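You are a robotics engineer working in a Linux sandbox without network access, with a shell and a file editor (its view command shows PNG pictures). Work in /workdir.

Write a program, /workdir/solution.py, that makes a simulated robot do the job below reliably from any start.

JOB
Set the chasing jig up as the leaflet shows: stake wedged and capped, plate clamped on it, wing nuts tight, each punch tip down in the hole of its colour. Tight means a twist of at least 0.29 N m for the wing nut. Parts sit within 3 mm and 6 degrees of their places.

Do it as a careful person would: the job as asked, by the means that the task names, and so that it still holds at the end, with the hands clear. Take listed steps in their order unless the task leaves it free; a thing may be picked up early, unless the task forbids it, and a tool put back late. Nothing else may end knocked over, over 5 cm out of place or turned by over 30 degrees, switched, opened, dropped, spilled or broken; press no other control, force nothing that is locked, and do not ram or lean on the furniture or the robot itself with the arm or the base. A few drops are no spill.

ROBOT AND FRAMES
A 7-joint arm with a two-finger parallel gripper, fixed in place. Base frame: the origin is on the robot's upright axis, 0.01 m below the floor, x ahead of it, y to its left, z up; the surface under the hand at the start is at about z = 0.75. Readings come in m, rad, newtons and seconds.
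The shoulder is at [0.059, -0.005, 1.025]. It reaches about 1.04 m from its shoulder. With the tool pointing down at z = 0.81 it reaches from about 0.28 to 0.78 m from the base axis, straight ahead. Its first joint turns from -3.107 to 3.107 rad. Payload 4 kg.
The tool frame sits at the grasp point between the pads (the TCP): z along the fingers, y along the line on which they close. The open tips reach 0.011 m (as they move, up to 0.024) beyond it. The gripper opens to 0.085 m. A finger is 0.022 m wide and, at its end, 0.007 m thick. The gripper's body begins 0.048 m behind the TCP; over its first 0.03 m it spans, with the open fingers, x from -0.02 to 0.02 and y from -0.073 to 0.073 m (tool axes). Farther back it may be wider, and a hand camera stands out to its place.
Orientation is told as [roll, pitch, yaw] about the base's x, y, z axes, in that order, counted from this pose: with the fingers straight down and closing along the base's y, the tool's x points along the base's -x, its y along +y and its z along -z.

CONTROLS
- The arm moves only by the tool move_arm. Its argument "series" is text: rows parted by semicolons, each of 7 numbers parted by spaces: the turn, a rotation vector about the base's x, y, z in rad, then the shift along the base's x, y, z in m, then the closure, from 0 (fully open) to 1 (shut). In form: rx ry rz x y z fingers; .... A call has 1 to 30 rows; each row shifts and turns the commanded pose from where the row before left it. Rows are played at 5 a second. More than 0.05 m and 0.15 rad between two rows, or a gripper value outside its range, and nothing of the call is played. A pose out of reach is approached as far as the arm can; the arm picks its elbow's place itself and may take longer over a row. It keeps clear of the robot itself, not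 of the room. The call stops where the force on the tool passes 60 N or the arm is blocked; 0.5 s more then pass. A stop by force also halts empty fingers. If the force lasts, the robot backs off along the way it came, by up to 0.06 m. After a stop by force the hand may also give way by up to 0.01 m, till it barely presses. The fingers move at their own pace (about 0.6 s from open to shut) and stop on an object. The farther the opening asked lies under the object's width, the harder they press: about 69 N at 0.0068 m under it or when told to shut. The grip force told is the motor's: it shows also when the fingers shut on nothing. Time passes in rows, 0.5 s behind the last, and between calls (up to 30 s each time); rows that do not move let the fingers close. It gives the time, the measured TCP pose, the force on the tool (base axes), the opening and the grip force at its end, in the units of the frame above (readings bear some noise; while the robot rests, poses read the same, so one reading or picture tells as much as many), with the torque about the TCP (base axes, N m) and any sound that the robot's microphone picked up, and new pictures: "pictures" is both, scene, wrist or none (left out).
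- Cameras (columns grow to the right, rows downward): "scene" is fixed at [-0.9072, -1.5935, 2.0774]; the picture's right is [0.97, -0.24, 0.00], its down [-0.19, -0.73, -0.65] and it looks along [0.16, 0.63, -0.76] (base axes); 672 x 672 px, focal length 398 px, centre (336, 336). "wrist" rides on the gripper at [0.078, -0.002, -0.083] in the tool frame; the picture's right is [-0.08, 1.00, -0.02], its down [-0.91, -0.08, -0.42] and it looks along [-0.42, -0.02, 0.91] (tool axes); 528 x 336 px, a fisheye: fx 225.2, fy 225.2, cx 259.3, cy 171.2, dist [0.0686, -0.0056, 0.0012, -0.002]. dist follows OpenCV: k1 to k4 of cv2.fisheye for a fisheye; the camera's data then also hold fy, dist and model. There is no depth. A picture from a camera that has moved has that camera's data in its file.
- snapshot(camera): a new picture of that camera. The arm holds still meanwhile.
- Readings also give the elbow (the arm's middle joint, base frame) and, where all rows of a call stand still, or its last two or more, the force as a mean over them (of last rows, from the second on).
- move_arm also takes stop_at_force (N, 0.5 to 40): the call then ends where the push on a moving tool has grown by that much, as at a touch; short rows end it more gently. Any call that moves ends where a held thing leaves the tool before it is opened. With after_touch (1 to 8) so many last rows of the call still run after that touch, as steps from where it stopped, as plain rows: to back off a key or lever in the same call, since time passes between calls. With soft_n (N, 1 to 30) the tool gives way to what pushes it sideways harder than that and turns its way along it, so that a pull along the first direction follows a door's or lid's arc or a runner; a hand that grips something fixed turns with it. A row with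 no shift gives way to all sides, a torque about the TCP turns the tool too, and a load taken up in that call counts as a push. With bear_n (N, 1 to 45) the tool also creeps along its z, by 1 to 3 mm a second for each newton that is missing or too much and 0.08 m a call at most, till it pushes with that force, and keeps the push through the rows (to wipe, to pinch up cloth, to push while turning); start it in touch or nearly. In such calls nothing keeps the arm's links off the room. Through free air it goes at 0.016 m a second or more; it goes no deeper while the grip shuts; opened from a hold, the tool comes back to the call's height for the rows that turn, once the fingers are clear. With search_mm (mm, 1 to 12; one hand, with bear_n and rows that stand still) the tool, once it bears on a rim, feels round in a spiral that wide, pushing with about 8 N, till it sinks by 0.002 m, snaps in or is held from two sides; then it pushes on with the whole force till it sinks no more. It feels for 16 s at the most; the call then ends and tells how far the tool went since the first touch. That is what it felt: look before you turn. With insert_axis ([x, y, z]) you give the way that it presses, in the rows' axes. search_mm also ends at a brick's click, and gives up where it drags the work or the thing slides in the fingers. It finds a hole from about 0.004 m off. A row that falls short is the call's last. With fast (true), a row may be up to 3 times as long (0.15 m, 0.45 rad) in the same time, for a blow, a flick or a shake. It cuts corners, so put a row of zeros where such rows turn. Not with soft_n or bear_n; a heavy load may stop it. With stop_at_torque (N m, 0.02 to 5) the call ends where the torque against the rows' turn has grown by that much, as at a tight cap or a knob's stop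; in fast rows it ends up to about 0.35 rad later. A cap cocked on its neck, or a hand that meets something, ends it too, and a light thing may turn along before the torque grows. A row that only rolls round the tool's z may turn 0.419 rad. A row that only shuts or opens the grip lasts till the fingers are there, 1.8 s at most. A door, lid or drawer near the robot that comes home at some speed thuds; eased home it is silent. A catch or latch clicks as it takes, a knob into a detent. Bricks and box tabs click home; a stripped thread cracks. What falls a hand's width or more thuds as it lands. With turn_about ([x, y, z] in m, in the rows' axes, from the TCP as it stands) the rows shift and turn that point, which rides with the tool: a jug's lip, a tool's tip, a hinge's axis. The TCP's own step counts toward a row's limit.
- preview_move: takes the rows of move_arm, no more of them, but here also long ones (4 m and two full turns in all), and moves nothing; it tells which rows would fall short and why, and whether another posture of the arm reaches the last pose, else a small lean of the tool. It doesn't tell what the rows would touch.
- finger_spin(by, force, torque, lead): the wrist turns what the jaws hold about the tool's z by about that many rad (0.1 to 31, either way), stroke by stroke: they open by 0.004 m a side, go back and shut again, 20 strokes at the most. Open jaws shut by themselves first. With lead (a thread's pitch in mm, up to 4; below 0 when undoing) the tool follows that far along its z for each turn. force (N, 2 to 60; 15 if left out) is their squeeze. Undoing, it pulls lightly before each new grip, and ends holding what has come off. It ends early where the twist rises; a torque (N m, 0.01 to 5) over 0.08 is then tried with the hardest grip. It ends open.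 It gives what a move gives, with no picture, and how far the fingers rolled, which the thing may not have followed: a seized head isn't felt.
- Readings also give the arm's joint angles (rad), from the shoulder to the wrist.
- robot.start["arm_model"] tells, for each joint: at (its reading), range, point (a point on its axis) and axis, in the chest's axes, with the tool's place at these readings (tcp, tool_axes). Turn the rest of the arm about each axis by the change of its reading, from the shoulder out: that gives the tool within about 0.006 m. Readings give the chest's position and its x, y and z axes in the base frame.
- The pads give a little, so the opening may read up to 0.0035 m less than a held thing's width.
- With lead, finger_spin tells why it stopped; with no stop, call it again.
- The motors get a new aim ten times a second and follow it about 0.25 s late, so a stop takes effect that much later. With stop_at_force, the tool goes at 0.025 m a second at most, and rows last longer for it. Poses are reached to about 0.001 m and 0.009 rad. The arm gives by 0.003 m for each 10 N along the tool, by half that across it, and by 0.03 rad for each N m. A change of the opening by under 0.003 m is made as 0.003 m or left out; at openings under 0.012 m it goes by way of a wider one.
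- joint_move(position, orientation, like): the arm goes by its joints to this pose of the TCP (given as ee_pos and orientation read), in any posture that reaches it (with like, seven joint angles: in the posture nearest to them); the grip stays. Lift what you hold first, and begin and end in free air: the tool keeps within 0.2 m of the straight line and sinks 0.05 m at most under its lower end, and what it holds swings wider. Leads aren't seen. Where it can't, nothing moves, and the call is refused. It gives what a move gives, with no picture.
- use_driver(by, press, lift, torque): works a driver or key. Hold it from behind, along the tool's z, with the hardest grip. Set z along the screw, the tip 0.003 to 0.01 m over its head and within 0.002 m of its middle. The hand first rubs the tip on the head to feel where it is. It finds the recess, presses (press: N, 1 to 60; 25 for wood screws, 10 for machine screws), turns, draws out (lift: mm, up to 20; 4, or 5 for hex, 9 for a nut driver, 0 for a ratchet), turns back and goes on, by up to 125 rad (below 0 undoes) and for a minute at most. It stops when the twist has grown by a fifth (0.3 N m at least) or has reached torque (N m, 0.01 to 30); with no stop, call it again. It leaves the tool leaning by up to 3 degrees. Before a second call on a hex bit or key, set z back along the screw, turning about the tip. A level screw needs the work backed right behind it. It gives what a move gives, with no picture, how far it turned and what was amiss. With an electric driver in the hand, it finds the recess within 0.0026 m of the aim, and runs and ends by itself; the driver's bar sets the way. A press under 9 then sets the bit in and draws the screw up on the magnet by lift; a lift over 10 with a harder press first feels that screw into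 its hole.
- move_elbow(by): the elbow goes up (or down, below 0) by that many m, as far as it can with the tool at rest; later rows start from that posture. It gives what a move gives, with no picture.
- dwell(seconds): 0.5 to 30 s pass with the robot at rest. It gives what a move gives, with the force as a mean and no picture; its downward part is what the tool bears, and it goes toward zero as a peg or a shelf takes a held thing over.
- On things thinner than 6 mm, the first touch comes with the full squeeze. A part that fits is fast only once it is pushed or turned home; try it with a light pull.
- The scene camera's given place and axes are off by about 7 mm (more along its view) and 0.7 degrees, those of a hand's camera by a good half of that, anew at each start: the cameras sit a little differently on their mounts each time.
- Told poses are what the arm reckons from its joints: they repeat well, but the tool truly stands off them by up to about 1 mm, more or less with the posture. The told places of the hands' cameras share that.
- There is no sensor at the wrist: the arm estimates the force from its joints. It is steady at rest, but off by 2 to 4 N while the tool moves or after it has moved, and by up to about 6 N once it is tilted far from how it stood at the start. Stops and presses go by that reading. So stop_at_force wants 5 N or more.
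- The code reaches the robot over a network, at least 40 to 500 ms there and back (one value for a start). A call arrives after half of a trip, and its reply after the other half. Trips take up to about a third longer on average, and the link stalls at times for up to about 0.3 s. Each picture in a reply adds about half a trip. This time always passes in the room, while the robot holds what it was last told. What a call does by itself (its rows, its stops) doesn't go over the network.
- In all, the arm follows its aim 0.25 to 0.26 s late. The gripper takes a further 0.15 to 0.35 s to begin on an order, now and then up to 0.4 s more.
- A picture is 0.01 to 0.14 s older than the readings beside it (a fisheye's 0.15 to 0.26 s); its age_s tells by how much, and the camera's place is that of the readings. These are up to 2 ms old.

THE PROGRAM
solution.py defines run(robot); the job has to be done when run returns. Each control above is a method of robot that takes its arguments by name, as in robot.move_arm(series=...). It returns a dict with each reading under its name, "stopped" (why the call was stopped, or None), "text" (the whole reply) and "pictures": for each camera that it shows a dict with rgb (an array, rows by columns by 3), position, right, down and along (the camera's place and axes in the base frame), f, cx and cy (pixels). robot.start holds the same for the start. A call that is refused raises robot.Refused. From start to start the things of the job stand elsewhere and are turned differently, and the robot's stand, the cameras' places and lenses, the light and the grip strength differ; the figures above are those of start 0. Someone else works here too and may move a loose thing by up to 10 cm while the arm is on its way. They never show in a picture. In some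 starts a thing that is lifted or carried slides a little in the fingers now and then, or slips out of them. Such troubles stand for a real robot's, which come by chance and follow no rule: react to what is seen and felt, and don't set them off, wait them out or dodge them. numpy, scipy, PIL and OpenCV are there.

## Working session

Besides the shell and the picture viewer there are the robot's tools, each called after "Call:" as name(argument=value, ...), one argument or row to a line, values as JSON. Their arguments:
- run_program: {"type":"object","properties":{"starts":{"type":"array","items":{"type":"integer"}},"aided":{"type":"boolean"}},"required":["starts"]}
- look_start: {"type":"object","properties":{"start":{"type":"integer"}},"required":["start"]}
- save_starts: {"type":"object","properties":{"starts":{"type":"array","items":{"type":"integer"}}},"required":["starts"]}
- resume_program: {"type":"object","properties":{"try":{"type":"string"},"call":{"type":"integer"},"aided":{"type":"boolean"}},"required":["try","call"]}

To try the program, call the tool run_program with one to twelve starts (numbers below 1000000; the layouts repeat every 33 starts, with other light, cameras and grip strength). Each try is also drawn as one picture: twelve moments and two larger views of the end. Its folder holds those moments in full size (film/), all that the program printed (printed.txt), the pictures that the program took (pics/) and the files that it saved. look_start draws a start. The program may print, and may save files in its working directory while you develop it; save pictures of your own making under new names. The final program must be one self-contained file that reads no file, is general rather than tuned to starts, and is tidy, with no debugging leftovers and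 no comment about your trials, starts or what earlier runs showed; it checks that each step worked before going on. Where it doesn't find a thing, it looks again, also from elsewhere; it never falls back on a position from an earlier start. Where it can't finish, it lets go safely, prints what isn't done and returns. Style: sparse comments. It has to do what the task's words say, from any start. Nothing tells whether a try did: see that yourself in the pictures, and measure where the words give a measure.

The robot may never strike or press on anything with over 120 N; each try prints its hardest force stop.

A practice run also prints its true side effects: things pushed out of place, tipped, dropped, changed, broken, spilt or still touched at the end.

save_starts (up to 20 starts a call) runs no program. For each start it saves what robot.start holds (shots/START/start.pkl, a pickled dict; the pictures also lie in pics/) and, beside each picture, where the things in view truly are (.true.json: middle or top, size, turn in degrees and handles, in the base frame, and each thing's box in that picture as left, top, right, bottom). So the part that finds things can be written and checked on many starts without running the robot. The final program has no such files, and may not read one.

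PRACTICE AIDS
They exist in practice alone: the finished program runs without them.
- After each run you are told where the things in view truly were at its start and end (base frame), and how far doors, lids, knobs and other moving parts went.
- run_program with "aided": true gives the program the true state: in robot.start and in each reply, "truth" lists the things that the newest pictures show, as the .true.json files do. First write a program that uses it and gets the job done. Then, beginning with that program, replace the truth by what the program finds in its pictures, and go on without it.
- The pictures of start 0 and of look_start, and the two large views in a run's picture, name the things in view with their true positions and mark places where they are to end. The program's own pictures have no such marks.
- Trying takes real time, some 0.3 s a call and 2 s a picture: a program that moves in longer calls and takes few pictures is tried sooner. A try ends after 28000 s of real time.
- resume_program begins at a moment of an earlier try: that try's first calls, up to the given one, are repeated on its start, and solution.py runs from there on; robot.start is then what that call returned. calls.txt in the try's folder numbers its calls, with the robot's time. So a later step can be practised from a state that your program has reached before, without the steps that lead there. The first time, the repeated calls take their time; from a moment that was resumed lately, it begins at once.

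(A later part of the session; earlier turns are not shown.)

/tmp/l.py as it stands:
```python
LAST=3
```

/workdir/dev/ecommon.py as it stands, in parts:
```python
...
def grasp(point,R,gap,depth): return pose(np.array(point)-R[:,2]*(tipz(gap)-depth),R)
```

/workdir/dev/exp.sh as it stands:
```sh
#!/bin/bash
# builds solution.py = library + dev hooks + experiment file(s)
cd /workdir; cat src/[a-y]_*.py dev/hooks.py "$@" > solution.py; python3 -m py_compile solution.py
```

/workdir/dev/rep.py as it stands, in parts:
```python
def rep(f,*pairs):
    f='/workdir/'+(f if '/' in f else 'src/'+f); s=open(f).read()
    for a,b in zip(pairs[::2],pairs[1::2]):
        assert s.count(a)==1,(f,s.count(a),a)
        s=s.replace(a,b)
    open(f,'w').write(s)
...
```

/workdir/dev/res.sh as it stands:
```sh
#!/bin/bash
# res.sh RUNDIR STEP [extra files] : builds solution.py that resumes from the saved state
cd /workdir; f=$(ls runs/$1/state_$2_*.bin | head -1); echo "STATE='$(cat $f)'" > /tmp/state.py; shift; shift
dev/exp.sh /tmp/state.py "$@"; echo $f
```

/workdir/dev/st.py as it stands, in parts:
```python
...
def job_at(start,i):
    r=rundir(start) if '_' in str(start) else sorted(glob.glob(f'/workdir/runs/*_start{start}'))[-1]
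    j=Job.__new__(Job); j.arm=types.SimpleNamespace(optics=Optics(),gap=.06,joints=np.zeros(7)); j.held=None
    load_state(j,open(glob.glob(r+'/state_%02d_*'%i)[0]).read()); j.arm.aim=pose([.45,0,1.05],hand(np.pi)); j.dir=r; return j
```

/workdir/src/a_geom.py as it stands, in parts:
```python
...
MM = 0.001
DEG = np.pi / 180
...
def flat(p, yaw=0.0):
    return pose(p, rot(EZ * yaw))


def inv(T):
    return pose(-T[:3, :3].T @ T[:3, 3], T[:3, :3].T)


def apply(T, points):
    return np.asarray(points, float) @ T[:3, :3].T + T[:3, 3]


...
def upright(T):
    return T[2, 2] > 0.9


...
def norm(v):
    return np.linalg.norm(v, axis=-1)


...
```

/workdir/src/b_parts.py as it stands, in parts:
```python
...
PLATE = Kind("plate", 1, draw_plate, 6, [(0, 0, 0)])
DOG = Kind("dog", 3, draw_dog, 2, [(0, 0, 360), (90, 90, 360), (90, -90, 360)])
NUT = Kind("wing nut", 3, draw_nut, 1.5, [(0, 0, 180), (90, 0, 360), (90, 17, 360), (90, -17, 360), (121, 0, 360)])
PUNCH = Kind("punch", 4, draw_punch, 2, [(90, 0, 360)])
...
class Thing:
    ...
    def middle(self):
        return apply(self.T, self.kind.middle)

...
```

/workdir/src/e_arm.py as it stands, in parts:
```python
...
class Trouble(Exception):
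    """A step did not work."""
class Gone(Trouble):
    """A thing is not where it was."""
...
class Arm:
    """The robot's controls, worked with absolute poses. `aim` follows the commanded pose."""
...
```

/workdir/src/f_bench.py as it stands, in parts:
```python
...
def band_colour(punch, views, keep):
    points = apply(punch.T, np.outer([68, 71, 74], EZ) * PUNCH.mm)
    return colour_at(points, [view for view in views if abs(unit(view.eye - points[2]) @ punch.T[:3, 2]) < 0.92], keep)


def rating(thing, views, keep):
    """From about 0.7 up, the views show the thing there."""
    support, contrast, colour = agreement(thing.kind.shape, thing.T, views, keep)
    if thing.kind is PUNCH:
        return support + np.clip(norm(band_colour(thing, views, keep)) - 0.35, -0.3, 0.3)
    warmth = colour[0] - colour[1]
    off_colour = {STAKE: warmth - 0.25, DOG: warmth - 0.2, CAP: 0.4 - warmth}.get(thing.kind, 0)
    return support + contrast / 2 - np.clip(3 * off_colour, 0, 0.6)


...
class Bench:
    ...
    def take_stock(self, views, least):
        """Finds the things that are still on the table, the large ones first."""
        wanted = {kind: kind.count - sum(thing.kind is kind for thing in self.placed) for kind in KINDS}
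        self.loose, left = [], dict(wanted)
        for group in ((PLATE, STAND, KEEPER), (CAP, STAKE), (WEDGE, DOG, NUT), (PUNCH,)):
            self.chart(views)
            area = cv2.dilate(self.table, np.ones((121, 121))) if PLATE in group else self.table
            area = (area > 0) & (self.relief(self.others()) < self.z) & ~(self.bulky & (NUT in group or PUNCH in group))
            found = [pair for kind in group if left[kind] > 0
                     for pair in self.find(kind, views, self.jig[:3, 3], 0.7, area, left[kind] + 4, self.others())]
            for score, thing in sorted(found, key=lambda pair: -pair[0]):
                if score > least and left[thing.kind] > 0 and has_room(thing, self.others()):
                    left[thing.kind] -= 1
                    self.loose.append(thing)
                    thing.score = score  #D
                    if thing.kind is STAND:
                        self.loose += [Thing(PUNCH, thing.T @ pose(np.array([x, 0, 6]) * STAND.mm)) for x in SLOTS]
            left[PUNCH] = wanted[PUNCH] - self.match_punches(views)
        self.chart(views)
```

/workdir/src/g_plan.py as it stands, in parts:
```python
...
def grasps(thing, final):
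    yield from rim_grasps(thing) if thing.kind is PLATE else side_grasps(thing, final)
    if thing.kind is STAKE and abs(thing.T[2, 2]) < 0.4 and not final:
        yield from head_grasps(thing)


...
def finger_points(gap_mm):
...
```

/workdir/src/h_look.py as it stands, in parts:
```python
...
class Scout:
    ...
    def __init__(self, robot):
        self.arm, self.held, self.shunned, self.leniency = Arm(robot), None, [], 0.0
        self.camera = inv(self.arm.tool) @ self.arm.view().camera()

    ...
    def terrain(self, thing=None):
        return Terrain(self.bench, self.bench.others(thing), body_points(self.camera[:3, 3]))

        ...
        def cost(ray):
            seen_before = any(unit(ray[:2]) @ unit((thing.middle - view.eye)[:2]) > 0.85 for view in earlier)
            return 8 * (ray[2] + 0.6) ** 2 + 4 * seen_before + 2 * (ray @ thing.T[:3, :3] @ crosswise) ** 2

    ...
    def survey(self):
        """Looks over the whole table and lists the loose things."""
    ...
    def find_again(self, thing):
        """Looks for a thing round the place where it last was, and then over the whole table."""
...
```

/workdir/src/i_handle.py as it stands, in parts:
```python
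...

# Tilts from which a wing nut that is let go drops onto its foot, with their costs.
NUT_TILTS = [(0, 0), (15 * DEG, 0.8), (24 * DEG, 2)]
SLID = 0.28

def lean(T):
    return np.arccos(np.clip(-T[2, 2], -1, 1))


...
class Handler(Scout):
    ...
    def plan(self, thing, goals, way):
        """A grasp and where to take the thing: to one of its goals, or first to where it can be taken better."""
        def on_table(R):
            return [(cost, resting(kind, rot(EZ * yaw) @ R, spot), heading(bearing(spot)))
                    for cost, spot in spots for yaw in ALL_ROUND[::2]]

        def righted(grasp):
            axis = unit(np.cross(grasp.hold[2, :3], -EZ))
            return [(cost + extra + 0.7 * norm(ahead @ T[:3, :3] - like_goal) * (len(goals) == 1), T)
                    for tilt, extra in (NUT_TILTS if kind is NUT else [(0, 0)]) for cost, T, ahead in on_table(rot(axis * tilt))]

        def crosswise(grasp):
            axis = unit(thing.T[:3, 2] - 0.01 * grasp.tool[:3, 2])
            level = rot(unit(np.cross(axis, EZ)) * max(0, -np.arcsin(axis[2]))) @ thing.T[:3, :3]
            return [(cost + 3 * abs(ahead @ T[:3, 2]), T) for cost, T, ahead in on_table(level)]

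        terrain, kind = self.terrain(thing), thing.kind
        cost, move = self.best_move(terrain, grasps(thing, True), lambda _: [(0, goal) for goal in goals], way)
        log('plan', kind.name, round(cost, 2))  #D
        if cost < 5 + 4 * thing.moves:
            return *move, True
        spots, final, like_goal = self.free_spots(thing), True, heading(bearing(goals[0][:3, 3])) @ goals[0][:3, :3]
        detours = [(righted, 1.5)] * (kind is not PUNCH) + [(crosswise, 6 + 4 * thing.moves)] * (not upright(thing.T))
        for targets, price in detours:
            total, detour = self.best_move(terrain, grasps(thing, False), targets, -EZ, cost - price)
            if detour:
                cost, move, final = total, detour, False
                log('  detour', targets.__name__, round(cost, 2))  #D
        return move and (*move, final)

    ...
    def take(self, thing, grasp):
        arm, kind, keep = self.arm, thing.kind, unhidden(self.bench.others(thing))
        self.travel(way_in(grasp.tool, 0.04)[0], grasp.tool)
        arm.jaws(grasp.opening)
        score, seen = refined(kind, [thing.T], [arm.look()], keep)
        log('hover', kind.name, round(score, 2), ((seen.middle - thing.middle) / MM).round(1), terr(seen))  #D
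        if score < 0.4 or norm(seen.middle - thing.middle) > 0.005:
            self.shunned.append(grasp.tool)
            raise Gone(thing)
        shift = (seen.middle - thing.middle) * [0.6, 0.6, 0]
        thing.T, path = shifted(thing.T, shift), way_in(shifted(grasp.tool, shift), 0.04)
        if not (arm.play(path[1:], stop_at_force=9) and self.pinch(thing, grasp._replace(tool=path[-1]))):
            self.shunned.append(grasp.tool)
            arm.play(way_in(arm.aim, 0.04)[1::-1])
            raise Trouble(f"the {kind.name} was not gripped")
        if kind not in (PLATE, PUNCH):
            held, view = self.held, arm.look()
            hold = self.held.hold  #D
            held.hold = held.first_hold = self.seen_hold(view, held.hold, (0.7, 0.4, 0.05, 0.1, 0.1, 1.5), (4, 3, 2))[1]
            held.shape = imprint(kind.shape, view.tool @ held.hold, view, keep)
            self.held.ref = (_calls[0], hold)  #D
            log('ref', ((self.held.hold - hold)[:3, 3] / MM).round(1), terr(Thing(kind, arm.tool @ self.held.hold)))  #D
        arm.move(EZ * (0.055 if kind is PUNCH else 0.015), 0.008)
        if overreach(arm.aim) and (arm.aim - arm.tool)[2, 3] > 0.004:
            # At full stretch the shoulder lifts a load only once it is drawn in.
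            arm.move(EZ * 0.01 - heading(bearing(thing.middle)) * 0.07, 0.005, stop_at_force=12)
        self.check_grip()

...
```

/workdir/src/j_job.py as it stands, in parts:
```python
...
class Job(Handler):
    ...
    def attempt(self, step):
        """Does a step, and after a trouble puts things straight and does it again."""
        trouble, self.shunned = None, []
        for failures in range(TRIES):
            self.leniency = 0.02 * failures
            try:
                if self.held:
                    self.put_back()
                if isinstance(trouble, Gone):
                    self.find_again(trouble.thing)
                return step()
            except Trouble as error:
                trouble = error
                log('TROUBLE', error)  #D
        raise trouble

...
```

```bash
cd /workdir && python3 - <<'E'
exec(open('/workdir/dev/rep.py').read())
rep('src/b_parts.py','[(0, 0, 360), (90, 90, 360), (90, -90, 360)])','[(0, 0, 360), (90, 90, 360)])')
rep('f_bench.py','''        return support + np.clip(norm(band_colour(thing, views, keep)) - 0.35, -0.3, 0.3)
''','''        band = norm(band_colour(thing, views, keep))
        return support + np.clip(band - 0.35, -0.3, 0.3) * (band > 0 or not upright(thing.T))
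''',
'''        self.loose, left = [], dict(wanted)
''','''        perched = [(least + 0.01, thing) for thing in self.loose if thing.floor > self.z + 0.015]
        self.loose, left = [], dict(wanted)
''',
'''            for score, thing in sorted(found, key=lambda pair: -pair[0]):
                if score > least and left''','''            found += [(score, thing) for score, thing in perched if thing.kind in group]
            for score, thing in sorted(found, key=lambda pair: -pair[0]):
                if score > least and left''',
'''"""Finds the things that are still on the table, the large ones first."""''',
'''"""Finds the things on the table, the large ones first; those last seen on top of others make up the number."""''')
rep('i_handle.py','''            self.shunned.append(grasp.tool)
            raise Gone(thing)
''','''            self.shunned.append(grasp.tool)
            raise Trouble(f"the {kind.name} has moved")
''')
rep('h_look.py','self.arm, self.held, self.shunned, self.leniency = Arm(robot), None, [], 0.0','self.arm, self.bench, self.held, self.shunned, self.leniency = Arm(robot), None, None, [], 0.0')
rep('j_job.py','''                    self.find_again(trouble.thing)
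                return step()''','''                    self.find_again(trouble.thing)
                elif self.bench and failures in (3, 6):
                    self.survey()
                return step()''')
E
grep -n "class Gone" -B4 -A6 src/*.py; grep -n "150" <(ls runs | grep 054); grep -n "=====\|TROUBLE" runs/054_start150/log.txt | sed -n 18,30p; ls runs/054_start150/state_19*; grep -c REFUSED runs/054_start150/trace.txt
```

```text
src/e_arm.py-10-class Trouble(Exception):
src/e_arm.py-11-    """A step did not work."""
src/e_arm.py-12-
src/e_arm.py-13-
src/e_arm.py:14:class Gone(Trouble):
src/e_arm.py-15-    """A thing is not where it was."""
src/e_arm.py-16-
src/e_arm.py-17-    def __init__(self, thing):
src/e_arm.py-18-        super().__init__(f"the {thing.kind.name} is not where it was")
src/e_arm.py-19-        self.thing = thing
src/e_arm.py-20-
7:054_start150
175:[527] ===== 16 tighten wing nut 3 t 1086.8 cpu 76
191:[590] ===== 17 rack punch 1 t 1213.2 cpu 78
200:[613] ===== 18 rack punch 2 t 1254.2 cpu 79
209:[635] ===== 19 rack punch 3 t 1296.4 cpu 80
213:[642] TROUBLE the punch is not where it was
218:[651] TROUBLE the punch can't be taken where it lies
221:[653] TROUBLE the punch can't be taken where it lies
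224:[655] TROUBLE the punch can't be taken where it lies
227:[657] TROUBLE the punch can't be taken where it lies
230:[659] TROUBLE the punch can't be taken where it lies
233:[661] TROUBLE the punch can't be taken where it lies
236:[663] TROUBLE the punch can't be taken where it lies
239:[665] TROUBLE the punch can't be taken where it lies
runs/054_start150/state_19_635.bin
0
```

```bash
cd /workdir && sed -i 's/elif self.bench and failures in (3, 6):/if self.bench and failures in (3, 6):/' src/j_job.py && echo "LAST=11" > /tmp/l.py && dev/res.sh 054_start152 09 /tmp/l.py
```

```text
runs/054_start152/state_09_210.bin
```

Call:
resume_program(
  try="054_start152",
  call=228,
  aided=true,
)

```text
start 152: the program ran to its end; ended at 1052 s after 280 calls; force stops 0; side effects: none; picture: runs/056_start152/film.png
truly, at the start (base frame, m): round steel stake middle [0.616, 0.108, 0.788], turned 105.0 degrees; pale wedge middle [0.324, 0.397, 0.759], turned 126.0 degrees; leather cap middle [0.638, 0.401, 0.758], turned 118.0 degrees; fish scale plate middle [0.384, 0.219, 0.758], turned 17.0 degrees; clamp dog middle [0.272, -0.055, 0.754], turned -102.0 degrees; clamp dog middle [0.374, -0.347, 0.754], turned 90.0 degrees; clamp dog middle [0.293, -0.211, 0.754], turned 44.0 degrees; red banded punch middle [0.426, -0.452, 0.805], turned -160.0 degrees; yellow banded punch middle [0.443, -0.41, 0.805], turned -38.0 degrees; green banded punch middle [0.476, -0.326, 0.805], turned 159.0 degrees; blue banded punch middle [0.459, -0.368, 0.805], turned 96.0 degrees; wing nut middle [0.259, -0.364, 0.757], turned -144.0 degrees; wing nut middle [0.318, -0.308, 0.757], turned 146.0 degrees; wing nut middle [0.533, -0.393, 0.757], turned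 -40.0 degrees; stake keeper middle [0.555, 0.245, 0.769], turned -106.0 degrees; leaflet middle [0.797, 0.018, 0.887], turned -97.0 degrees
truly, at the end (base frame, m): pale wedge middle [0.409, -0.014, 0.805], turned -91.0 degrees; fish scale plate middle [0.428, -0.014, 0.877], turned 0.0 degrees; clamp dog middle [0.528, -0.015, 0.892], turned -1.0 degrees; clamp dog middle [0.377, -0.098, 0.892], turned -121.0 degrees; clamp dog middle [0.381, 0.074, 0.892], turned 119.0 degrees; red banded punch middle [0.426, -0.452, 0.805], turned -160.0 degrees; yellow banded punch middle [0.443, -0.41, 0.805], turned -38.0 degrees; green banded punch middle [0.476, -0.326, 0.805], turned 159.0 degrees; blue banded punch middle [0.459, -0.368, 0.805], turned 96.0 degrees; wing nut middle [0.259, -0.364, 0.757], turned -144.0 degrees; wing nut middle [0.318, -0.308, 0.757], turned 146.0 degrees; wing nut middle [0.533, -0.393, 0.757], turned -40.0 degrees; punch stand middle [0.451, -0.389, 0.775], turned -112.0 degrees; leaflet middle [0.797, 0.018, 0.887], turned -97.0 degrees
The chasing jig is set up.
```

```bash
cd /workdir && cut -c1-200 runs/056_start152/log.txt
```

```text
[0] ===== 9 set dog 2 t 493.6 cpu 1
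[2] sighted dog 0.04 1.11 rest 90/90 0 | err [-0.5 -0.9 -1.4] yaw 0.1 tilt 90 
[2] plan dog inf
[2]   detour crosswise 3.59
[6] hover dog 0.94 [0.3 1.2 0. ] | err [-0.2  0.3 -1.4] yaw -0.3 tilt 90 
[8] gripped dog 0.8 44.4 lean 0
[9] ref [-0.1 -0.   0. ] | err [-0.3 -0.2 -1.1] yaw 0.0 tilt 90 
[17] reseat dog 1.58 1.6 [ 0.1 -0.3 -0.8] [ 0.  -0.8 -0. ] | err [ 0.6 -0.1 -0.5] yaw 0.1 tilt 90  gap 0.8
[18] set down 0.2
[22] sighted dog 0.04 1.05 rest 90/90 0 | err [ 2.   0.5 -1.4] yaw 1.6 tilt 90 
[22] plan dog inf
[22]   detour crosswise 0.76
[25] hover dog 1.2 [-1.8 -0.5 -0. ] | err [ 0.2 -0.  -1.4] yaw 0.4 tilt 90 
[27] gripped dog 0.4 43.6 lean 0
[28] ref [0.1 0.  0. ] | err [ 0.   0.2 -1.1] yaw 1.0 tilt 90 
[36] reseat dog 1.4 1.4 [-0.   0.1 -0. ] [ 0.  -0.4 -0. ] | err [ 0.5  0.4 -1.2] yaw 1.5 tilt 90  gap 0.4
[37] set down -0.0
[41] sighted dog 0.04 1.02 rest 90/90 0 | err [ 0.4 -0.4 -1.4] yaw 1.5 tilt 90 
[41] plan dog inf
[41]   detour crosswise 0.71
[44] hover dog 1.2 [-0.4  0.4  0. ] | err [ 0.  -0.  -1.4] yaw 0.0 tilt 90 
[46] gripped dog 0.4 43.7 lean 0
[47] ref [0.1 0.2 0. ] | err [ 0.2 -0.3 -1.2] yaw 0.5 tilt 90 
[55] reseat dog 1.44 1.52 [-0.2  0.2 -0. ] [-0.  -1.2 -0. ] | err [ 0.8 -0.2 -1.4] yaw 0.5 tilt 90  gap 0.4
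[56] set down -0.0
[60] sighted dog 0.04 1.03 rest 90/90 0 | err [-0.4 -1.1 -1.4] yaw 1.6 tilt 90 
[60] plan dog inf
[60]   detour crosswise 0.68
[63] hover dog 1.0 [ 0.4  0.8 -0. ] | err [-0.  -0.3 -1.4] yaw -0.2 tilt 90 
[66] gripped dog 0.7 43.4 lean 0
[67] ref [-0.2  0.2  0. ] | err [ 0.  -0.7 -1.3] yaw 0.5 tilt 90 
[75] reseat dog 1.08 1.1 [-0.2  0.3 -0.4] [-0.  -0.8  0. ] | err [ 0.8  1.2 -0.6] yaw 0.8 tilt 90  gap 0.7
[76] set down 0.1
[78] TROUBLE the dog could not be taken the right way
[80] sighted dog 0.04 1.0 rest 90/90 0 | err [ 0.9 -0.1 -1.4] yaw 1.5 tilt 90 
[80] plan dog inf
[80]   detour crosswise 0.72
[83] hover dog 1.2 [-0.4  0.2 -0. ] | err [ 0.5  0.1 -1.4] yaw 0.4 tilt 90 
[85] gripped dog 0.4 43.8 lean 0
[86] ref [-0.   0.4  0. ] | err [ 0.8  0.2 -1.5] yaw 0.2 tilt 90 
[94] reseat dog 1.3 1.37 [-0.   0.1  0.8] [0.  1.9 0. ] | err [-0.1  0.3 -1.3] yaw -0.7 tilt 90  gap 0.4
[95] set down -0.1
[99] sighted dog 0.04 1.02 rest 90/90 0 | err [-0.5 -0.1 -1.4] yaw 2.1 tilt 90 
[99] plan dog inf
[99]   detour crosswise 0.86
[102] hover dog 0.98 [0.8 0.5 0. ] | err [ 0.3  0.4 -1.4] yaw -0.4 tilt 90 
[104] gripped dog 0.7 43.9 lean 0
[105] ref [0.2 0.3 0. ] | err [-0.1  0.6 -1.1] yaw 0.8 tilt 90 
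[113] reseat dog 1.04 1.05 [-0.3  0.3 -0.4] [-0.  -0.7  0. ] | err [-0.   0.5 -0.5] yaw 1.1 tilt 90  gap 0.7
[114] set down 0.4
[118] sighted dog 0.04 1.09 rest 90/90 0 | err [ 0.3  0.7 -1.4] yaw 1.3 tilt 90 
[118] plan dog inf
[118]   detour crosswise 0.87
[121] hover dog 1.16 [ 0.2 -0.2 -0. ] | err [ 0.5  0.5 -1.4] yaw 0.1 tilt 90 
[123] gripped dog 0.4 44.2 lean 0
[124] ref [-0.1  0.3  0. ] | err [ 0.6 -0.3 -1.4] yaw 0.1 tilt 90 
[132] reseat dog 1.29 1.39 [-0.4  0.5 -1. ] [ 0.  -1.1  0. ] | err [-0.5  0.5 -1.1] yaw 0.5 tilt 90  gap 0.4
[133] set down -0.0
[137] sighted dog 0.04 1.04 rest 90/90 0 | err [ 0.7  0.1 -1.4] yaw 1.8 tilt 90 
[137] plan dog inf
[137]   detour crosswise 0.95
[140] hover dog 1.24 [-0.4  0.4 -0. ] | err [ 0.3  0.5 -1.4] yaw 0.9 tilt 90 
[142] gripped dog 0.4 44.3 lean 0
[143] ref [-0.3  0.2  0. ] | err [ 0.1  0.4 -1.2] yaw 0.1 tilt 90 
[151] reseat dog 1.64 1.62 [ 0.1 -0.1 -0.3] [ 0.   0.4 -0. ] | err [ 0.5  0.4 -1.3] yaw 0.6 tilt 90  gap 0.4
[152] set down 0.2
[154] TROUBLE the dog could not be taken the right way
[156] sighted dog 0.04 1.02 rest 90/90 0 | err [ 0.1  1.4 -1.4] yaw 1.6 tilt 90 
[156] plan dog inf
[156]   detour crosswise 0.99
[159] hover dog 1.02 [ 0.  -0.5 -0. ] | err [ 0.1  0.9 -1.4] yaw 0.9 tilt 90 
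[161] gripped dog 0.4 44.0 lean 0
[162] ref [0.1 0.1 0. ] | err [ 0.3  0.1 -1.1] yaw 1.1 tilt 90 
[170] reseat dog 1.18 1.23 [ 0.4 -0.4 -1. ] [ 0.   1.9 -0. ] | err [ 0.7  0.2 -1.1] yaw 0.3 tilt 90  gap 0.4
[171] set down 0.6
[175] sighted dog 0.04 1.01 rest 90/90 0 | err [ 0.1  0.6 -1.4] yaw 1.2 tilt 90 
[175] plan dog inf
[175]   detour crosswise 1.02
[178] hover dog 1.02 [-0.3 -0.6 -0. ] | err [-0.2  0.  -1.4] yaw -0.5 tilt 90 
[180] gripped dog 0.4 43.8 lean 0
[181] ref [-0.5  0.2  0. ] | err [ 0.2 -0.1 -1.4] yaw 0.1 tilt 90 
[189] reseat dog 1.29 1.31 [ 0.3 -0.3 -0.8] [ 0.   0.2 -0. ] | err [ 0.6  0.3 -1.1] yaw 0.1 tilt 90  gap 0.4
[190] set down 0.1
[194] sighted dog 0.04 1.02 rest 90/90 0 | err [ 0.9  1.  -1.4] yaw 1.0 tilt 90 
[194] plan dog inf
[194]   detour crosswise 1.0
[197] hover dog 1.25 [-1.4 -0.8  0. ] | err [-0.5  0.3 -1.4] yaw 0.2 tilt 90 
[199] gripped dog 0.4 43.6 lean 0
[200] ref [0.  0.1 0. ] | err [ 0.1  0.6 -1.1] yaw 0.9 tilt 90 
[208] reseat dog 1.65 1.63 [ 0.1 -0.2  0. ] [-0.  1. -0.] | err [ 0.2  0.3 -1.2] yaw 0.8 tilt 90  gap 0.4
[209] set down 0.3
[213] sighted dog 0.04 0.99 rest 90/90 0 | err [-0.2  1.2 -1.4] yaw 1.9 tilt 90 
[213] plan dog inf
[213]   detour crosswise 1.02
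[216] hover dog 1.02 [ 0.3 -1.  -0. ] | err [ 0.1  0.2 -1.4] yaw 0.5 tilt 90 
[219] gripped dog 0.7 43.9 lean 0
[220] ref [0.4 0.1 0. ] | err [ 0.2  0.3 -1.3] yaw 1.4 tilt 90 
[223] no way True the held thing left the tool; the commanded pose is now the measured one
[223] TROUBLE the way was not free
[224] DROPPED dog at [0.3846 0.314  0.0466] from [0.3818 0.306 ]
[224] TROUBLE the dog is not where it was
[227] sighted dog 0.16 1.14 rest 0/0 0 | err [-0.4  0.  -1.4] yaw 3.2 tilt 180 
[229] sighted dog 0.04 1.18 rest 0/0 0 | err [-0.3 -0.1 -1.4] yaw 0.4 tilt 180 
[231] sighted dog 0.04 1.14 rest 0/0 0 | err [-0.4 -0.1 -1.4] yaw -0.3 tilt 180 
[231] plan dog 0.21
[234] hover dog 1.13 [-0.   0.5  0. ] | err [-0.4  0.4 -1.4] yaw 0.0 tilt 180 
[237] gripped dog 0.4 43.7 lean 0
[238] ref [-0.3  0.3 -0. ] | err [ 0.   0.  -1.6] yaw -1.1 tilt 179 
[246] reseat dog 1.46 1.5 [ 0.3 -0.5 -0.6] [-0.  -0.6  0. ] | err [ 0.8 -0.3 -1.6] yaw -1.1 tilt 179  gap -0.1
[246] jig shift [ 0.4  0.3 -0. ] 0.71
[249] pressed -0.1 [ 0.6  0.1 -0.1] [ 0.3 -2.1  3.9]
[252] confirm dog 0.58 [ 0.1  0.5 -0. ] | err [-0.4 -0.4 -0.5] yaw -0.1 tilt 180 
[252] ===== 10 set dog 3 t 998.4 cpu 21
[256] sighted dog 0.04 1.14 rest 0/0 0 | err [ 0.4 -0.1 -1.4] yaw 0.6 tilt 0 
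[256] plan dog 0.82
[259] hover dog 1.16 [ 0.3 -0.5  0. ] | err [ 0.7 -0.6 -1.4] yaw -1.1 tilt 0 
[262] gripped dog -0.1 44.1 lean 0
[263] ref [ 0.3 -0.1 -0. ] | err [-0.1  0.1 -1.6] yaw 0.5 tilt 0 
[271] reseat dog 1.55 1.56 [-0.2  0.2  0.3] [-0.   0.3 -0.1] | err [ 0.7 -0.5 -1.2] yaw -0.1 tilt 0  gap 0.0
[271] jig shift [ 0.  0. -0.] 0.81
[273] pressed -0.4 [ 0.4  0.  -0.4] [-1.7 -2.5  8.7]
[276] confirm dog 0.9 [-0.2  0.8  0. ] | err [ 0.4 -0.7 -0.5] yaw -0.1 tilt 0 
[277] ===== end t 1047.3
[280] END stake 
[280] END wedge | err [-0.4  0.9 -0.8] yaw -0.1 tilt 0 
[280] END cap 
[280] END plate | err [ 0.1 -0.  -0.7] yaw -1.1 tilt 0 
[280] END dog | err [ 0.2 -0.3 -0.5] yaw -0.1 tilt 0 
[280] END dog | err [-0.4 -0.4 -0.5] yaw -0.1 tilt 180 
[280] END dog | err [ 0.4 -0.7 -0.5] yaw -0.1 tilt 0 
```

```bash
cd /workdir && cat dev/st.py && cat > /tmp/t.py <<'E'
exec(open('/workdir/dev/st.py').read())
job=job_at('54_152',9); b=job.bench
dog=min([t for t in b.loose if t.kind is DOG],key=lambda t:norm(t.middle[:2]-[0.301,-0.207]))
dog.T=flat(np.array([0.3846,0.314,b.z]),0.7)@DOG.rests[1][0]
G=list(grasps(dog,False)); T=job.terrain(dog)
for g in G: print(round(g.cost,2),round(g.width/MM,1),round(lean(g.tool)/DEG), T.cost(g.tool,g.opening), 'put lean',round(lean(inv(g.hold))/DEG), (apply(inv(g.hold),finger_points(round(g.width/MM+10)))[:,2].min()/MM).round(1))
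E
python3 /tmp/t.py
```

```text
exec(open('/workdir/dev/util.py').read())
import os,types
os.chdir('/tmp'); exec(open('/workdir/dev/hooks.py').read()); os.chdir('/workdir')
def log(*a): print(*a)
def job_at(start,i):
    r=rundir(start) if '_' in str(start) else sorted(glob.glob(f'/workdir/runs/*_start{start}'))[-1]
    j=Job.__new__(Job); j.arm=types.SimpleNamespace(optics=Optics(),gap=.06,joints=np.zeros(7)); j.held=None
    load_state(j,open(glob.glob(r+'/state_%02d_*'%i)[0]).read()); j.arm.aim=pose([.45,0,1.05],hand(np.pi)); j.dir=r; return j
2.43 52.1 70 inf put lean 160 -99.6
3.13 52.1 70 inf put lean 160 -99.6
2.17 52.1 60 inf put lean 150 -94.4
2.87 52.1 60 inf put lean 150 -94.4
1.91 52.1 50 inf put lean 140 -86.2
2.61 52.1 50 inf put lean 140 -86.2
1.65 52.1 40 inf put lean 130 -75.5
2.35 52.1 40 inf put lean 130 -75.5
1.39 52.1 30 1.7828004721953428 put lean 120 -60.3
2.09 52.1 30 1.7828004721953428 put lean 120 -60.3
1.12 52.1 20 0.6528246680315337 put lean 110 -43.7
1.82 52.1 20 0.6528246680315337 put lean 110 -43.7
0.86 52.1 10 0.41556671284680363 put lean 100 -25.4
1.56 52.1 10 0.41556671284680363 put lean 100 -25.4
0.6 52.1 0 0.23685227122670338 put lean 90 -6.1
1.3 52.1 0 0.23685227122670338 put lean 90 -6.1
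0.86 52.1 10 0.4612008115397258 put lean 80 0.8
1.56 52.1 10 0.4612008115397258 put lean 80 0.8
1.38 52.1 20 0.6891254291065023 put lean 70 3.2
2.08 52.1 20 0.6891254291065023 put lean 70 3.2
1.38 52.1 20 0.0 put lean 70 3.2
2.08 52.1 20 0.0 put lean 70 3.2
0.86 52.1 10 0.0 put lean 80 0.8
1.56 52.1 10 0.0 put lean 80 0.8
0.6 52.1 0 0.0 put lean 90 -6.1
1.3 52.1 0 0.0 put lean 90 -6.1
0.86 52.1 10 0.41556671284680363 put lean 100 -25.4
1.56 52.1 10 0.41556671284680363 put lean 100 -25.4
1.12 52.1 20 0.6528246680315337 put lean 110 -43.7
1.82 52.1 20 0.6528246680315337 put lean 110 -43.7
1.39 52.1 30 1.7828004721953428 put lean 120 -60.3
2.09 52.1 30 1.7828004721953428 put lean 120 -60.3
1.65 52.1 40 inf put lean 130 -75.5
2.35 52.1 40 inf put lean 130 -75.5
1.91 52.1 50 inf put lean 140 -86.2
2.61 52.1 50 inf put lean 140 -86.2
2.17 52.1 60 inf put lean 150 -94.4
2.87 52.1 60 inf put lean 150 -94.4
2.43 52.1 70 inf put lean 160 -99.6
3.13 52.1 70 inf put lean 160 -99.6
2.72 51.0 0 0.02193245422464302 put lean 90 -41.8
3.42 51.0 0 0.02193245422464302 put lean 90 -41.8
2.72 51.0 0 8.389275066648098e-05 put lean 90 -41.8
3.42 51.0 0 8.389275066648098e-05 put lean 90 -41.8
3.03 43.6 0 0.02194076397634327 put lean 90 -46.7
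3.73 43.6 0 0.02194076397634327 put lean 90 -46.7
3.03 43.6 0 0.0010154427016509677 put lean 90 -46.7
3.73 43.6 0 0.0010154427016509677 put lean 90 -46.7
3.04 44.5 0 0.02193245422464302 put lean 90 -36.3
3.74 44.5 0 0.02193245422464302 put lean 90 -36.3
3.04 44.5 0 0.0 put lean 90 -36.3
3.74 44.5 0 0.0 put lean 90 -36.3
1.5 52.5 0 0.09196351807881788 put lean 90 -26.1
2.2 52.5 0 0.09196351807881788 put lean 90 -26.1
1.5 52.5 0 0.00013154876281600743 put lean 90 -26.1
2.2 52.5 0 0.00013154876281600743 put lean 90 -26.1
2.0 52.5 0 0.08867318305247783 put lean 90 -33.4
2.7 52.5 0 0.08867318305247783 put lean 90 -33.4
2.0 52.5 0 0.003964832693512375 put lean 90 -33.4
2.7 52.5 0 0.003964832693512375 put lean 90 -33.4
2.0 52.5 0 0.09739479457134102 put lean 90 -18.8
2.7 52.5 0 0.09739479457134102 put lean 90 -18.8
2.0 52.5 0 0.0 put lean 90 -18.8
2.7 52.5 0 0.0 put lean 90 -18.8
1.5 52.2 0 0.27966081854848823 put lean 90 -20.1
2.2 52.2 0 0.27966081854848823 put lean 90 -20.1
1.5 52.2 0 0.00012000581329565032 put lean 90 -20.1
2.2 52.2 0 0.00012000581329565032 put lean 90 -20.1
2.0 52.2 0 0.2612436496235111 put lean 90 -27.5
2.7 52.2 0 0.2612436496235111 put lean 90 -27.5
2.0 52.2 0 0.004102098974979215 put lean 90 -27.5
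2.7 52.2 0 0.004102098974979215 put lean 90 -27.5
2.0 52.2 0 0.29977391064617614 put lean 90 -12.7
2.7 52.2 0 0.29977391064617614 put lean 90 -12.7
2.0 52.2 0 0.0 put lean 90 -12.7
2.7 52.2 0 0.0 put lean 90 -12.7
2.25 52.0 0 0.08772981689857208 put lean 90 -36.6
2.95 52.0 0 0.08772981689857208 put lean 90 -36.6
2.25 52.0 0 0.00011196944404580692 put lean 90 -36.6
2.95 52.0 0 0.00011196944404580692 put lean 90 -36.6
2.68 49.0 0 0.08772981689857208 put lean 90 -43.1
3.38 49.0 0 0.08772981689857208 put lean 90 -43.1
2.68 49.0 0 0.002917358092565346 put lean 90 -43.1
3.38 49.0 0 0.002917358092565346 put lean 90 -43.1
2.69 49.4 0 0.08828786606652128 put lean 90 -30.1
3.39 49.4 0 0.08828786606652128 put lean 90 -30.1
2.69 49.4 0 0.0 put lean 90 -30.1
3.39 49.4 0 0.0 put lean 90 -30.1
```

```bash
cd /workdir && python3 - <<'E'
exec(open('/workdir/dev/rep.py').read())
rep('i_handle.py','''# Tilts from which a wing nut that is let go drops onto its foot, with their costs.
NUT_TILTS = [(0, 0), (15 * DEG, 0.8), (24 * DEG, 2)]
''','''# Tilts from which a thing that is let go on the table settles on its foot, with their costs.
TILTS = {NUT: [(15 * DEG, 0.8), (24 * DEG, 2)], DOG: [(45 * DEG, 1)]}
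''','''in (NUT_TILTS if kind is NUT else [(0, 0)]) for''','''in [(0, 0)] + TILTS.get(kind, []) for''',
'''        detours = [(righted, 1.5)] * (kind is not PUNCH) + [(crosswise, 6 + 4 * thing.moves)] * (not upright(thing.T))
''','''        detours = [(righted, 1.5)] * (kind is not PUNCH) + [(crosswise, 6 + 4 * thing.moves)] * (not upright(thing.T))
''')
E
grep -n "def unit" -A3 src/a_geom.py; echo "LAST=10" > /tmp/l.py && dev/res.sh 054_start152 09 /tmp/l.py
```

```text
86:def unit(v):
87-    return v / (norm(v)[..., None] + 1e-12)
88-
89-
runs/054_start152/state_09_210.bin
```

Call:
resume_program(
  try="054_start152",
  call=228,
  aided=true,
)

```text
start 152: the program ran to its end; ended at 657 s after 90 calls; force stops 0; side effects: none; picture: runs/057_start152/film.png
truly, at the start (base frame, m): round steel stake middle [0.616, 0.108, 0.788], turned 105.0 degrees; pale wedge middle [0.324, 0.397, 0.759], turned 126.0 degrees; leather cap middle [0.638, 0.401, 0.758], turned 118.0 degrees; fish scale plate middle [0.384, 0.219, 0.758], turned 17.0 degrees; clamp dog middle [0.272, -0.055, 0.754], turned -102.0 degrees; clamp dog middle [0.374, -0.347, 0.754], turned 90.0 degrees; clamp dog middle [0.293, -0.211, 0.754], turned 44.0 degrees; red banded punch middle [0.426, -0.452, 0.805], turned -160.0 degrees; yellow banded punch middle [0.443, -0.41, 0.805], turned -38.0 degrees; green banded punch middle [0.476, -0.326, 0.805], turned 159.0 degrees; blue banded punch middle [0.459, -0.368, 0.805], turned 96.0 degrees; wing nut middle [0.259, -0.364, 0.757], turned -144.0 degrees; wing nut middle [0.318, -0.308, 0.757], turned 146.0 degrees; wing nut middle [0.533, -0.393, 0.757], turned -40.0 degrees; stake keeper middle [0.555, 0.245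, 0.769], turned -106.0 degrees; leaflet middle [0.797, 0.018, 0.887], turned -97.0 degrees
truly, at the end (base frame, m): pale wedge middle [0.409, -0.014, 0.805], turned -91.0 degrees; fish scale plate middle [0.428, -0.014, 0.877], turned 0.0 degrees; clamp dog middle [0.528, -0.015, 0.892], turned -1.0 degrees; clamp dog middle [0.374, -0.347, 0.754], turned 90.0 degrees; clamp dog middle [0.381, 0.074, 0.892], turned 119.0 degrees; red banded punch middle [0.426, -0.452, 0.805], turned -160.0 degrees; yellow banded punch middle [0.443, -0.41, 0.805], turned -38.0 degrees; green banded punch middle [0.476, -0.326, 0.805], turned 159.0 degrees; blue banded punch middle [0.459, -0.368, 0.805], turned 96.0 degrees; wing nut middle [0.259, -0.364, 0.757], turned -144.0 degrees; wing nut middle [0.318, -0.308, 0.757], turned 146.0 degrees; wing nut middle [0.533, -0.393, 0.757], turned -40.0 degrees; stake keeper middle [0.555, 0.245, 0.769], turned -106.0 degrees; leaflet middle [0.797, 0.018, 0.887], turned -97.0 degrees
The chasing jig is set up.
```

```bash
cd /workdir && cut -c1-160 runs/057_start152/log.txt; dev/res.sh 054_start150 19
```

```text
[0] ===== 9 set dog 2 t 493.6 cpu 1
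[2] sighted dog 0.04 1.12 rest 90/90 0 | err [-0.4 -0.8 -1.4] yaw 0.0 tilt 90 
[2] plan dog inf
[2]   detour crosswise 3.59
[6] hover dog 0.98 [-0.1  0.5  0. ] | err [-0.5 -0.3 -1.4] yaw -0.4 tilt 90 
[9] gripped dog 0.8 44.3 lean 0
[10] ref [-0.3  0.1 -0. ] | err [-0.7 -0.5 -1.3] yaw -0.2 tilt 90 
[11] TROUBLE the dog slipped
[12] DROPPED dog at [ 0.2967 -0.2077  0.0301] from [ 0.2925 -0.2019]
[12] TROUBLE the dog is not where it was
[16] sighted dog 0.16 0.91 rest 90/90 0 | err [-0.8 -1.7 -1.4] yaw -0.9 tilt 90 
[18] sighted dog 0.04 0.96 rest 90/90 0 | err [-0.4  0.1 -1.4] yaw 2.5 tilt 90 
[20] sighted dog 0.04 0.9 rest 90/90 0 | err [-1.5 -0.4 -1.4] yaw -0.0 tilt 90 
[20] plan dog inf
[20]   detour crosswise 3.22
[25] hover dog 1.06 [ 1.9 -0.2 -0. ] | err [ 0.4 -0.6 -1.4] yaw -1.5 tilt 90 
[28] gripped dog -1.0 43.7 lean 0
[29] ref [-0.6  0.1 -0. ] | err [-0.1  0.9 -1.5] yaw 2.4 tilt 90 
[37] reseat dog 1.37 1.33 [-0.2  0.4  0.4] [ 0.  -0.2 -0. ] | err [ 0.1 -1.3 -2. ] yaw 3.2 tilt 90  gap 0.0
[38] set down -0.4
[42] sighted dog 0.04 1.07 rest 90/90 0 | err [ 0.9 -0.2 -1.4] yaw -0.4 tilt 90 
[42] plan dog inf
[42]   detour righted 3.5
[46] hover dog 1.22 [-0.6  0.1  0. ] | err [ 0.4 -0.1 -1.4] yaw 0.4 tilt 90 
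[49] gripped dog 0.4 43.4 lean 10
[50] ref [ 0.2 -0.1  0. ] | err [-0.5  0.7 -1.5] yaw 0.1 tilt 90 
[58] reseat dog 1.56 1.64 [ 0.4 -0.2 -0.3] [ 0.  -0.4 -0. ] | err [ 1.2  0.8 -0.6] yaw 0.2 tilt 135  gap 0.4
[59] set down -0.1
[65] sighted dog 0.04 1.18 rest 0/0 0 | err [-0.6 -0.7 -1.4] yaw 0.3 tilt 180 
[65] plan dog 0.2
[68] hover dog 1.2 [0.1 0.2 0. ] | err [-0.5 -0.5 -1.4] yaw -0.7 tilt 180 
[71] gripped dog 0.4 44.1 lean 1
[72] ref [ 0.2 -0.2 -0. ] | err [ 0.4 -0.4 -1.5] yaw 0.5 tilt 180 
[80] reseat dog 1.53 1.55 [-0.1 -0.  -0.1] [ 0.   0.2 -0. ] | err [ 0.4  0.5 -0.5] yaw 0.6 tilt 180  gap -0.1
[80] jig shift [ 0.1 -0.1 -0. ] 0.83
[83] pressed 0.1 [-0.1  0.3  0.1] [-0.6 -2.8  2.6]
[86] confirm dog 0.86 [0.9 0.3 0. ] | err [-0.4 -0.4 -0.5] yaw -0.1 tilt 180 
[87] ===== end t 651.7
[90] END stake 
[90] END wedge | err [-0.4  0.9 -0.8] yaw -0.1 tilt 0 
[90] END cap 
[90] END plate | err [ 0.1 -0.  -0.7] yaw -1.1 tilt 0 
[90] END dog | err [ 0.2 -0.3 -0.5] yaw -0.1 tilt 0 
[90] END dog | err [-0.4 -0.4 -0.5] yaw -0.1 tilt 180 
runs/054_start150/state_19_635.bin
```

Call:
resume_program(
  try="054_start150",
  call=635,
  aided=true,
)

```text
start 150: the program ran to its end; ended at 1384 s after 49 calls; force stops 0; side effects: none; picture: runs/058_start150/film.png
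truly, at the start (base frame, m): round steel stake middle [0.754, 0.067, 0.784], turned -111.0 degrees; pale wedge middle [0.801, 0.401, 0.754], turned -26.0 degrees; leather cap middle [0.549, 0.467, 0.752], turned 82.0 degrees; fish scale plate middle [0.533, 0.267, 0.753], turned -129.0 degrees; clamp dog middle [0.468, -0.227, 0.748], turned 111.0 degrees; clamp dog middle [0.621, -0.477, 0.748], turned -41.0 degrees; clamp dog middle [0.561, -0.495, 0.748], turned 41.0 degrees; red banded punch middle [0.685, -0.312, 0.802], turned 91.0 degrees; yellow banded punch middle [0.617, -0.378, 0.802], turned 13.0 degrees; green banded punch middle [0.718, -0.279, 0.802], turned -72.0 degrees; blue banded punch middle [0.651, -0.345, 0.802], turned -114.0 degrees; wing nut middle [0.378, -0.44, 0.751], turned -38.0 degrees; wing nut middle [0.408, -0.038, 0.751], turned 10.0 degrees; wing nut middle [0.513, -0.419, 0.751], turned -165.0 degrees
truly, at the end (base frame, m): 
The chasing jig is set up.
```

```bash
cd /workdir && cut -c1-160 runs/058_start150/log.txt
```

```text
[0] ===== 19 rack punch 3 t 1296.4 cpu 1
[4] punch 0.97 [-0.66  0.44  0.99 -0.5 ] | err [ 0.4 -0.2 -0.7] yaw 26.9 tilt 0 gre
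[4] plan punch 0.44
[8] hover punch 0.55 [0.1 0.1 0. ] | err [ 0.5 -0.  -0.7] yaw 26.5 tilt 0 gre
[10] gripped punch 0.5 68.5 lean 10
[17] reseat punch 1.37 1.38 [-0.1  0.3 -0.3] [0.2 0.1 0. ] | err [-0.1 -0.2 -0.5] yaw 27.0 tilt 0 gre gap 0.5
[17] jig shift [ 0.3 -0.   0. ] 0.88
[20] pressed 0.5 [ 0.2 -0.1  0.5] [-1.2  0.2  3.6]
[23] confirm punch 0.59 [ 0.9 -0.   0. ] | err [-1.1 -0.5 -0.8] yaw 27.1 tilt 0 gre
[23] ===== 20 rack punch 4 t 1338.0 cpu 2
[26] punch 0.92 [-0.43 -1.   -0.29  0.99] | err [-0.1  0.3 -0.7] yaw -21.6 tilt 0 blu
[26] plan punch 0.24
[30] hover punch 0.81 [-0.  -0.5  0. ] | err [-0.1 -0.2 -0.7] yaw -20.9 tilt 0 blu
[32] gripped punch 0.0 69.1 lean 0
[39] reseat punch 1.1 1.14 [  1.7   0.7 -14.6] [-0.  -2.2  0. ] | err [ 1.   0.4 -0.3] yaw -16.2 tilt 0 blu gap 0.0
[39] jig shift [ 0.2 -0.2  0. ] 0.91
[42] pressed 1.0 [ 0.8 -0.3  1. ] [-1.6  0.7  4.2]
[45] confirm punch 0.64 [ 0.6 -0.5  0. ] | err [-0.4  0.7 -0.8] yaw -16.9 tilt 0 blu
[46] ===== end t 1378.5
[49] END stake | err [-0.5 -0.9 -0.6] yaw -1.9 tilt 0 
[49] END wedge | err [-1.2 -1.  -1.1] yaw 0.1 tilt 2 
[49] END cap | err [-1.5 -0.9  0.5] yaw 6.1 tilt 0 
[49] END plate | err [-0.1 -0.8 -0.2] yaw -21.9 tilt 0 
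[49] END dog | err [-1.  -1.1 -0.4] yaw 0.1 tilt 0 
[49] END dog | err [-1.4 -0.1 -0.4] yaw 0.1 tilt 0 
[49] END dog | err [-0.   0.5 -0.4] yaw 0.1 tilt 0 
[49] END wing nut | err [-0.3 -0.4 -0.4] yaw 0.3 tilt 0 
[49] END wing nut | err [ 25.  179.3  -0.4] yaw 12.6 tilt 0 
[49] END wing nut | err [ 0.1 -0.8 -0.4] yaw 0.2 tilt 0 
[49] END punch | err [-0.7 -1.  -0.8] yaw 44.1 tilt 0 red
[49] END punch | err [-0.9  0.3 -0.8] yaw 30.1 tilt 0 yel
[49] END punch | err [-1.1 -0.5 -0.8] yaw 27.1 tilt 0 gre
[49] END punch | err [-0.4  0.7 -0.8] yaw -16.9 tilt 0 blu
```

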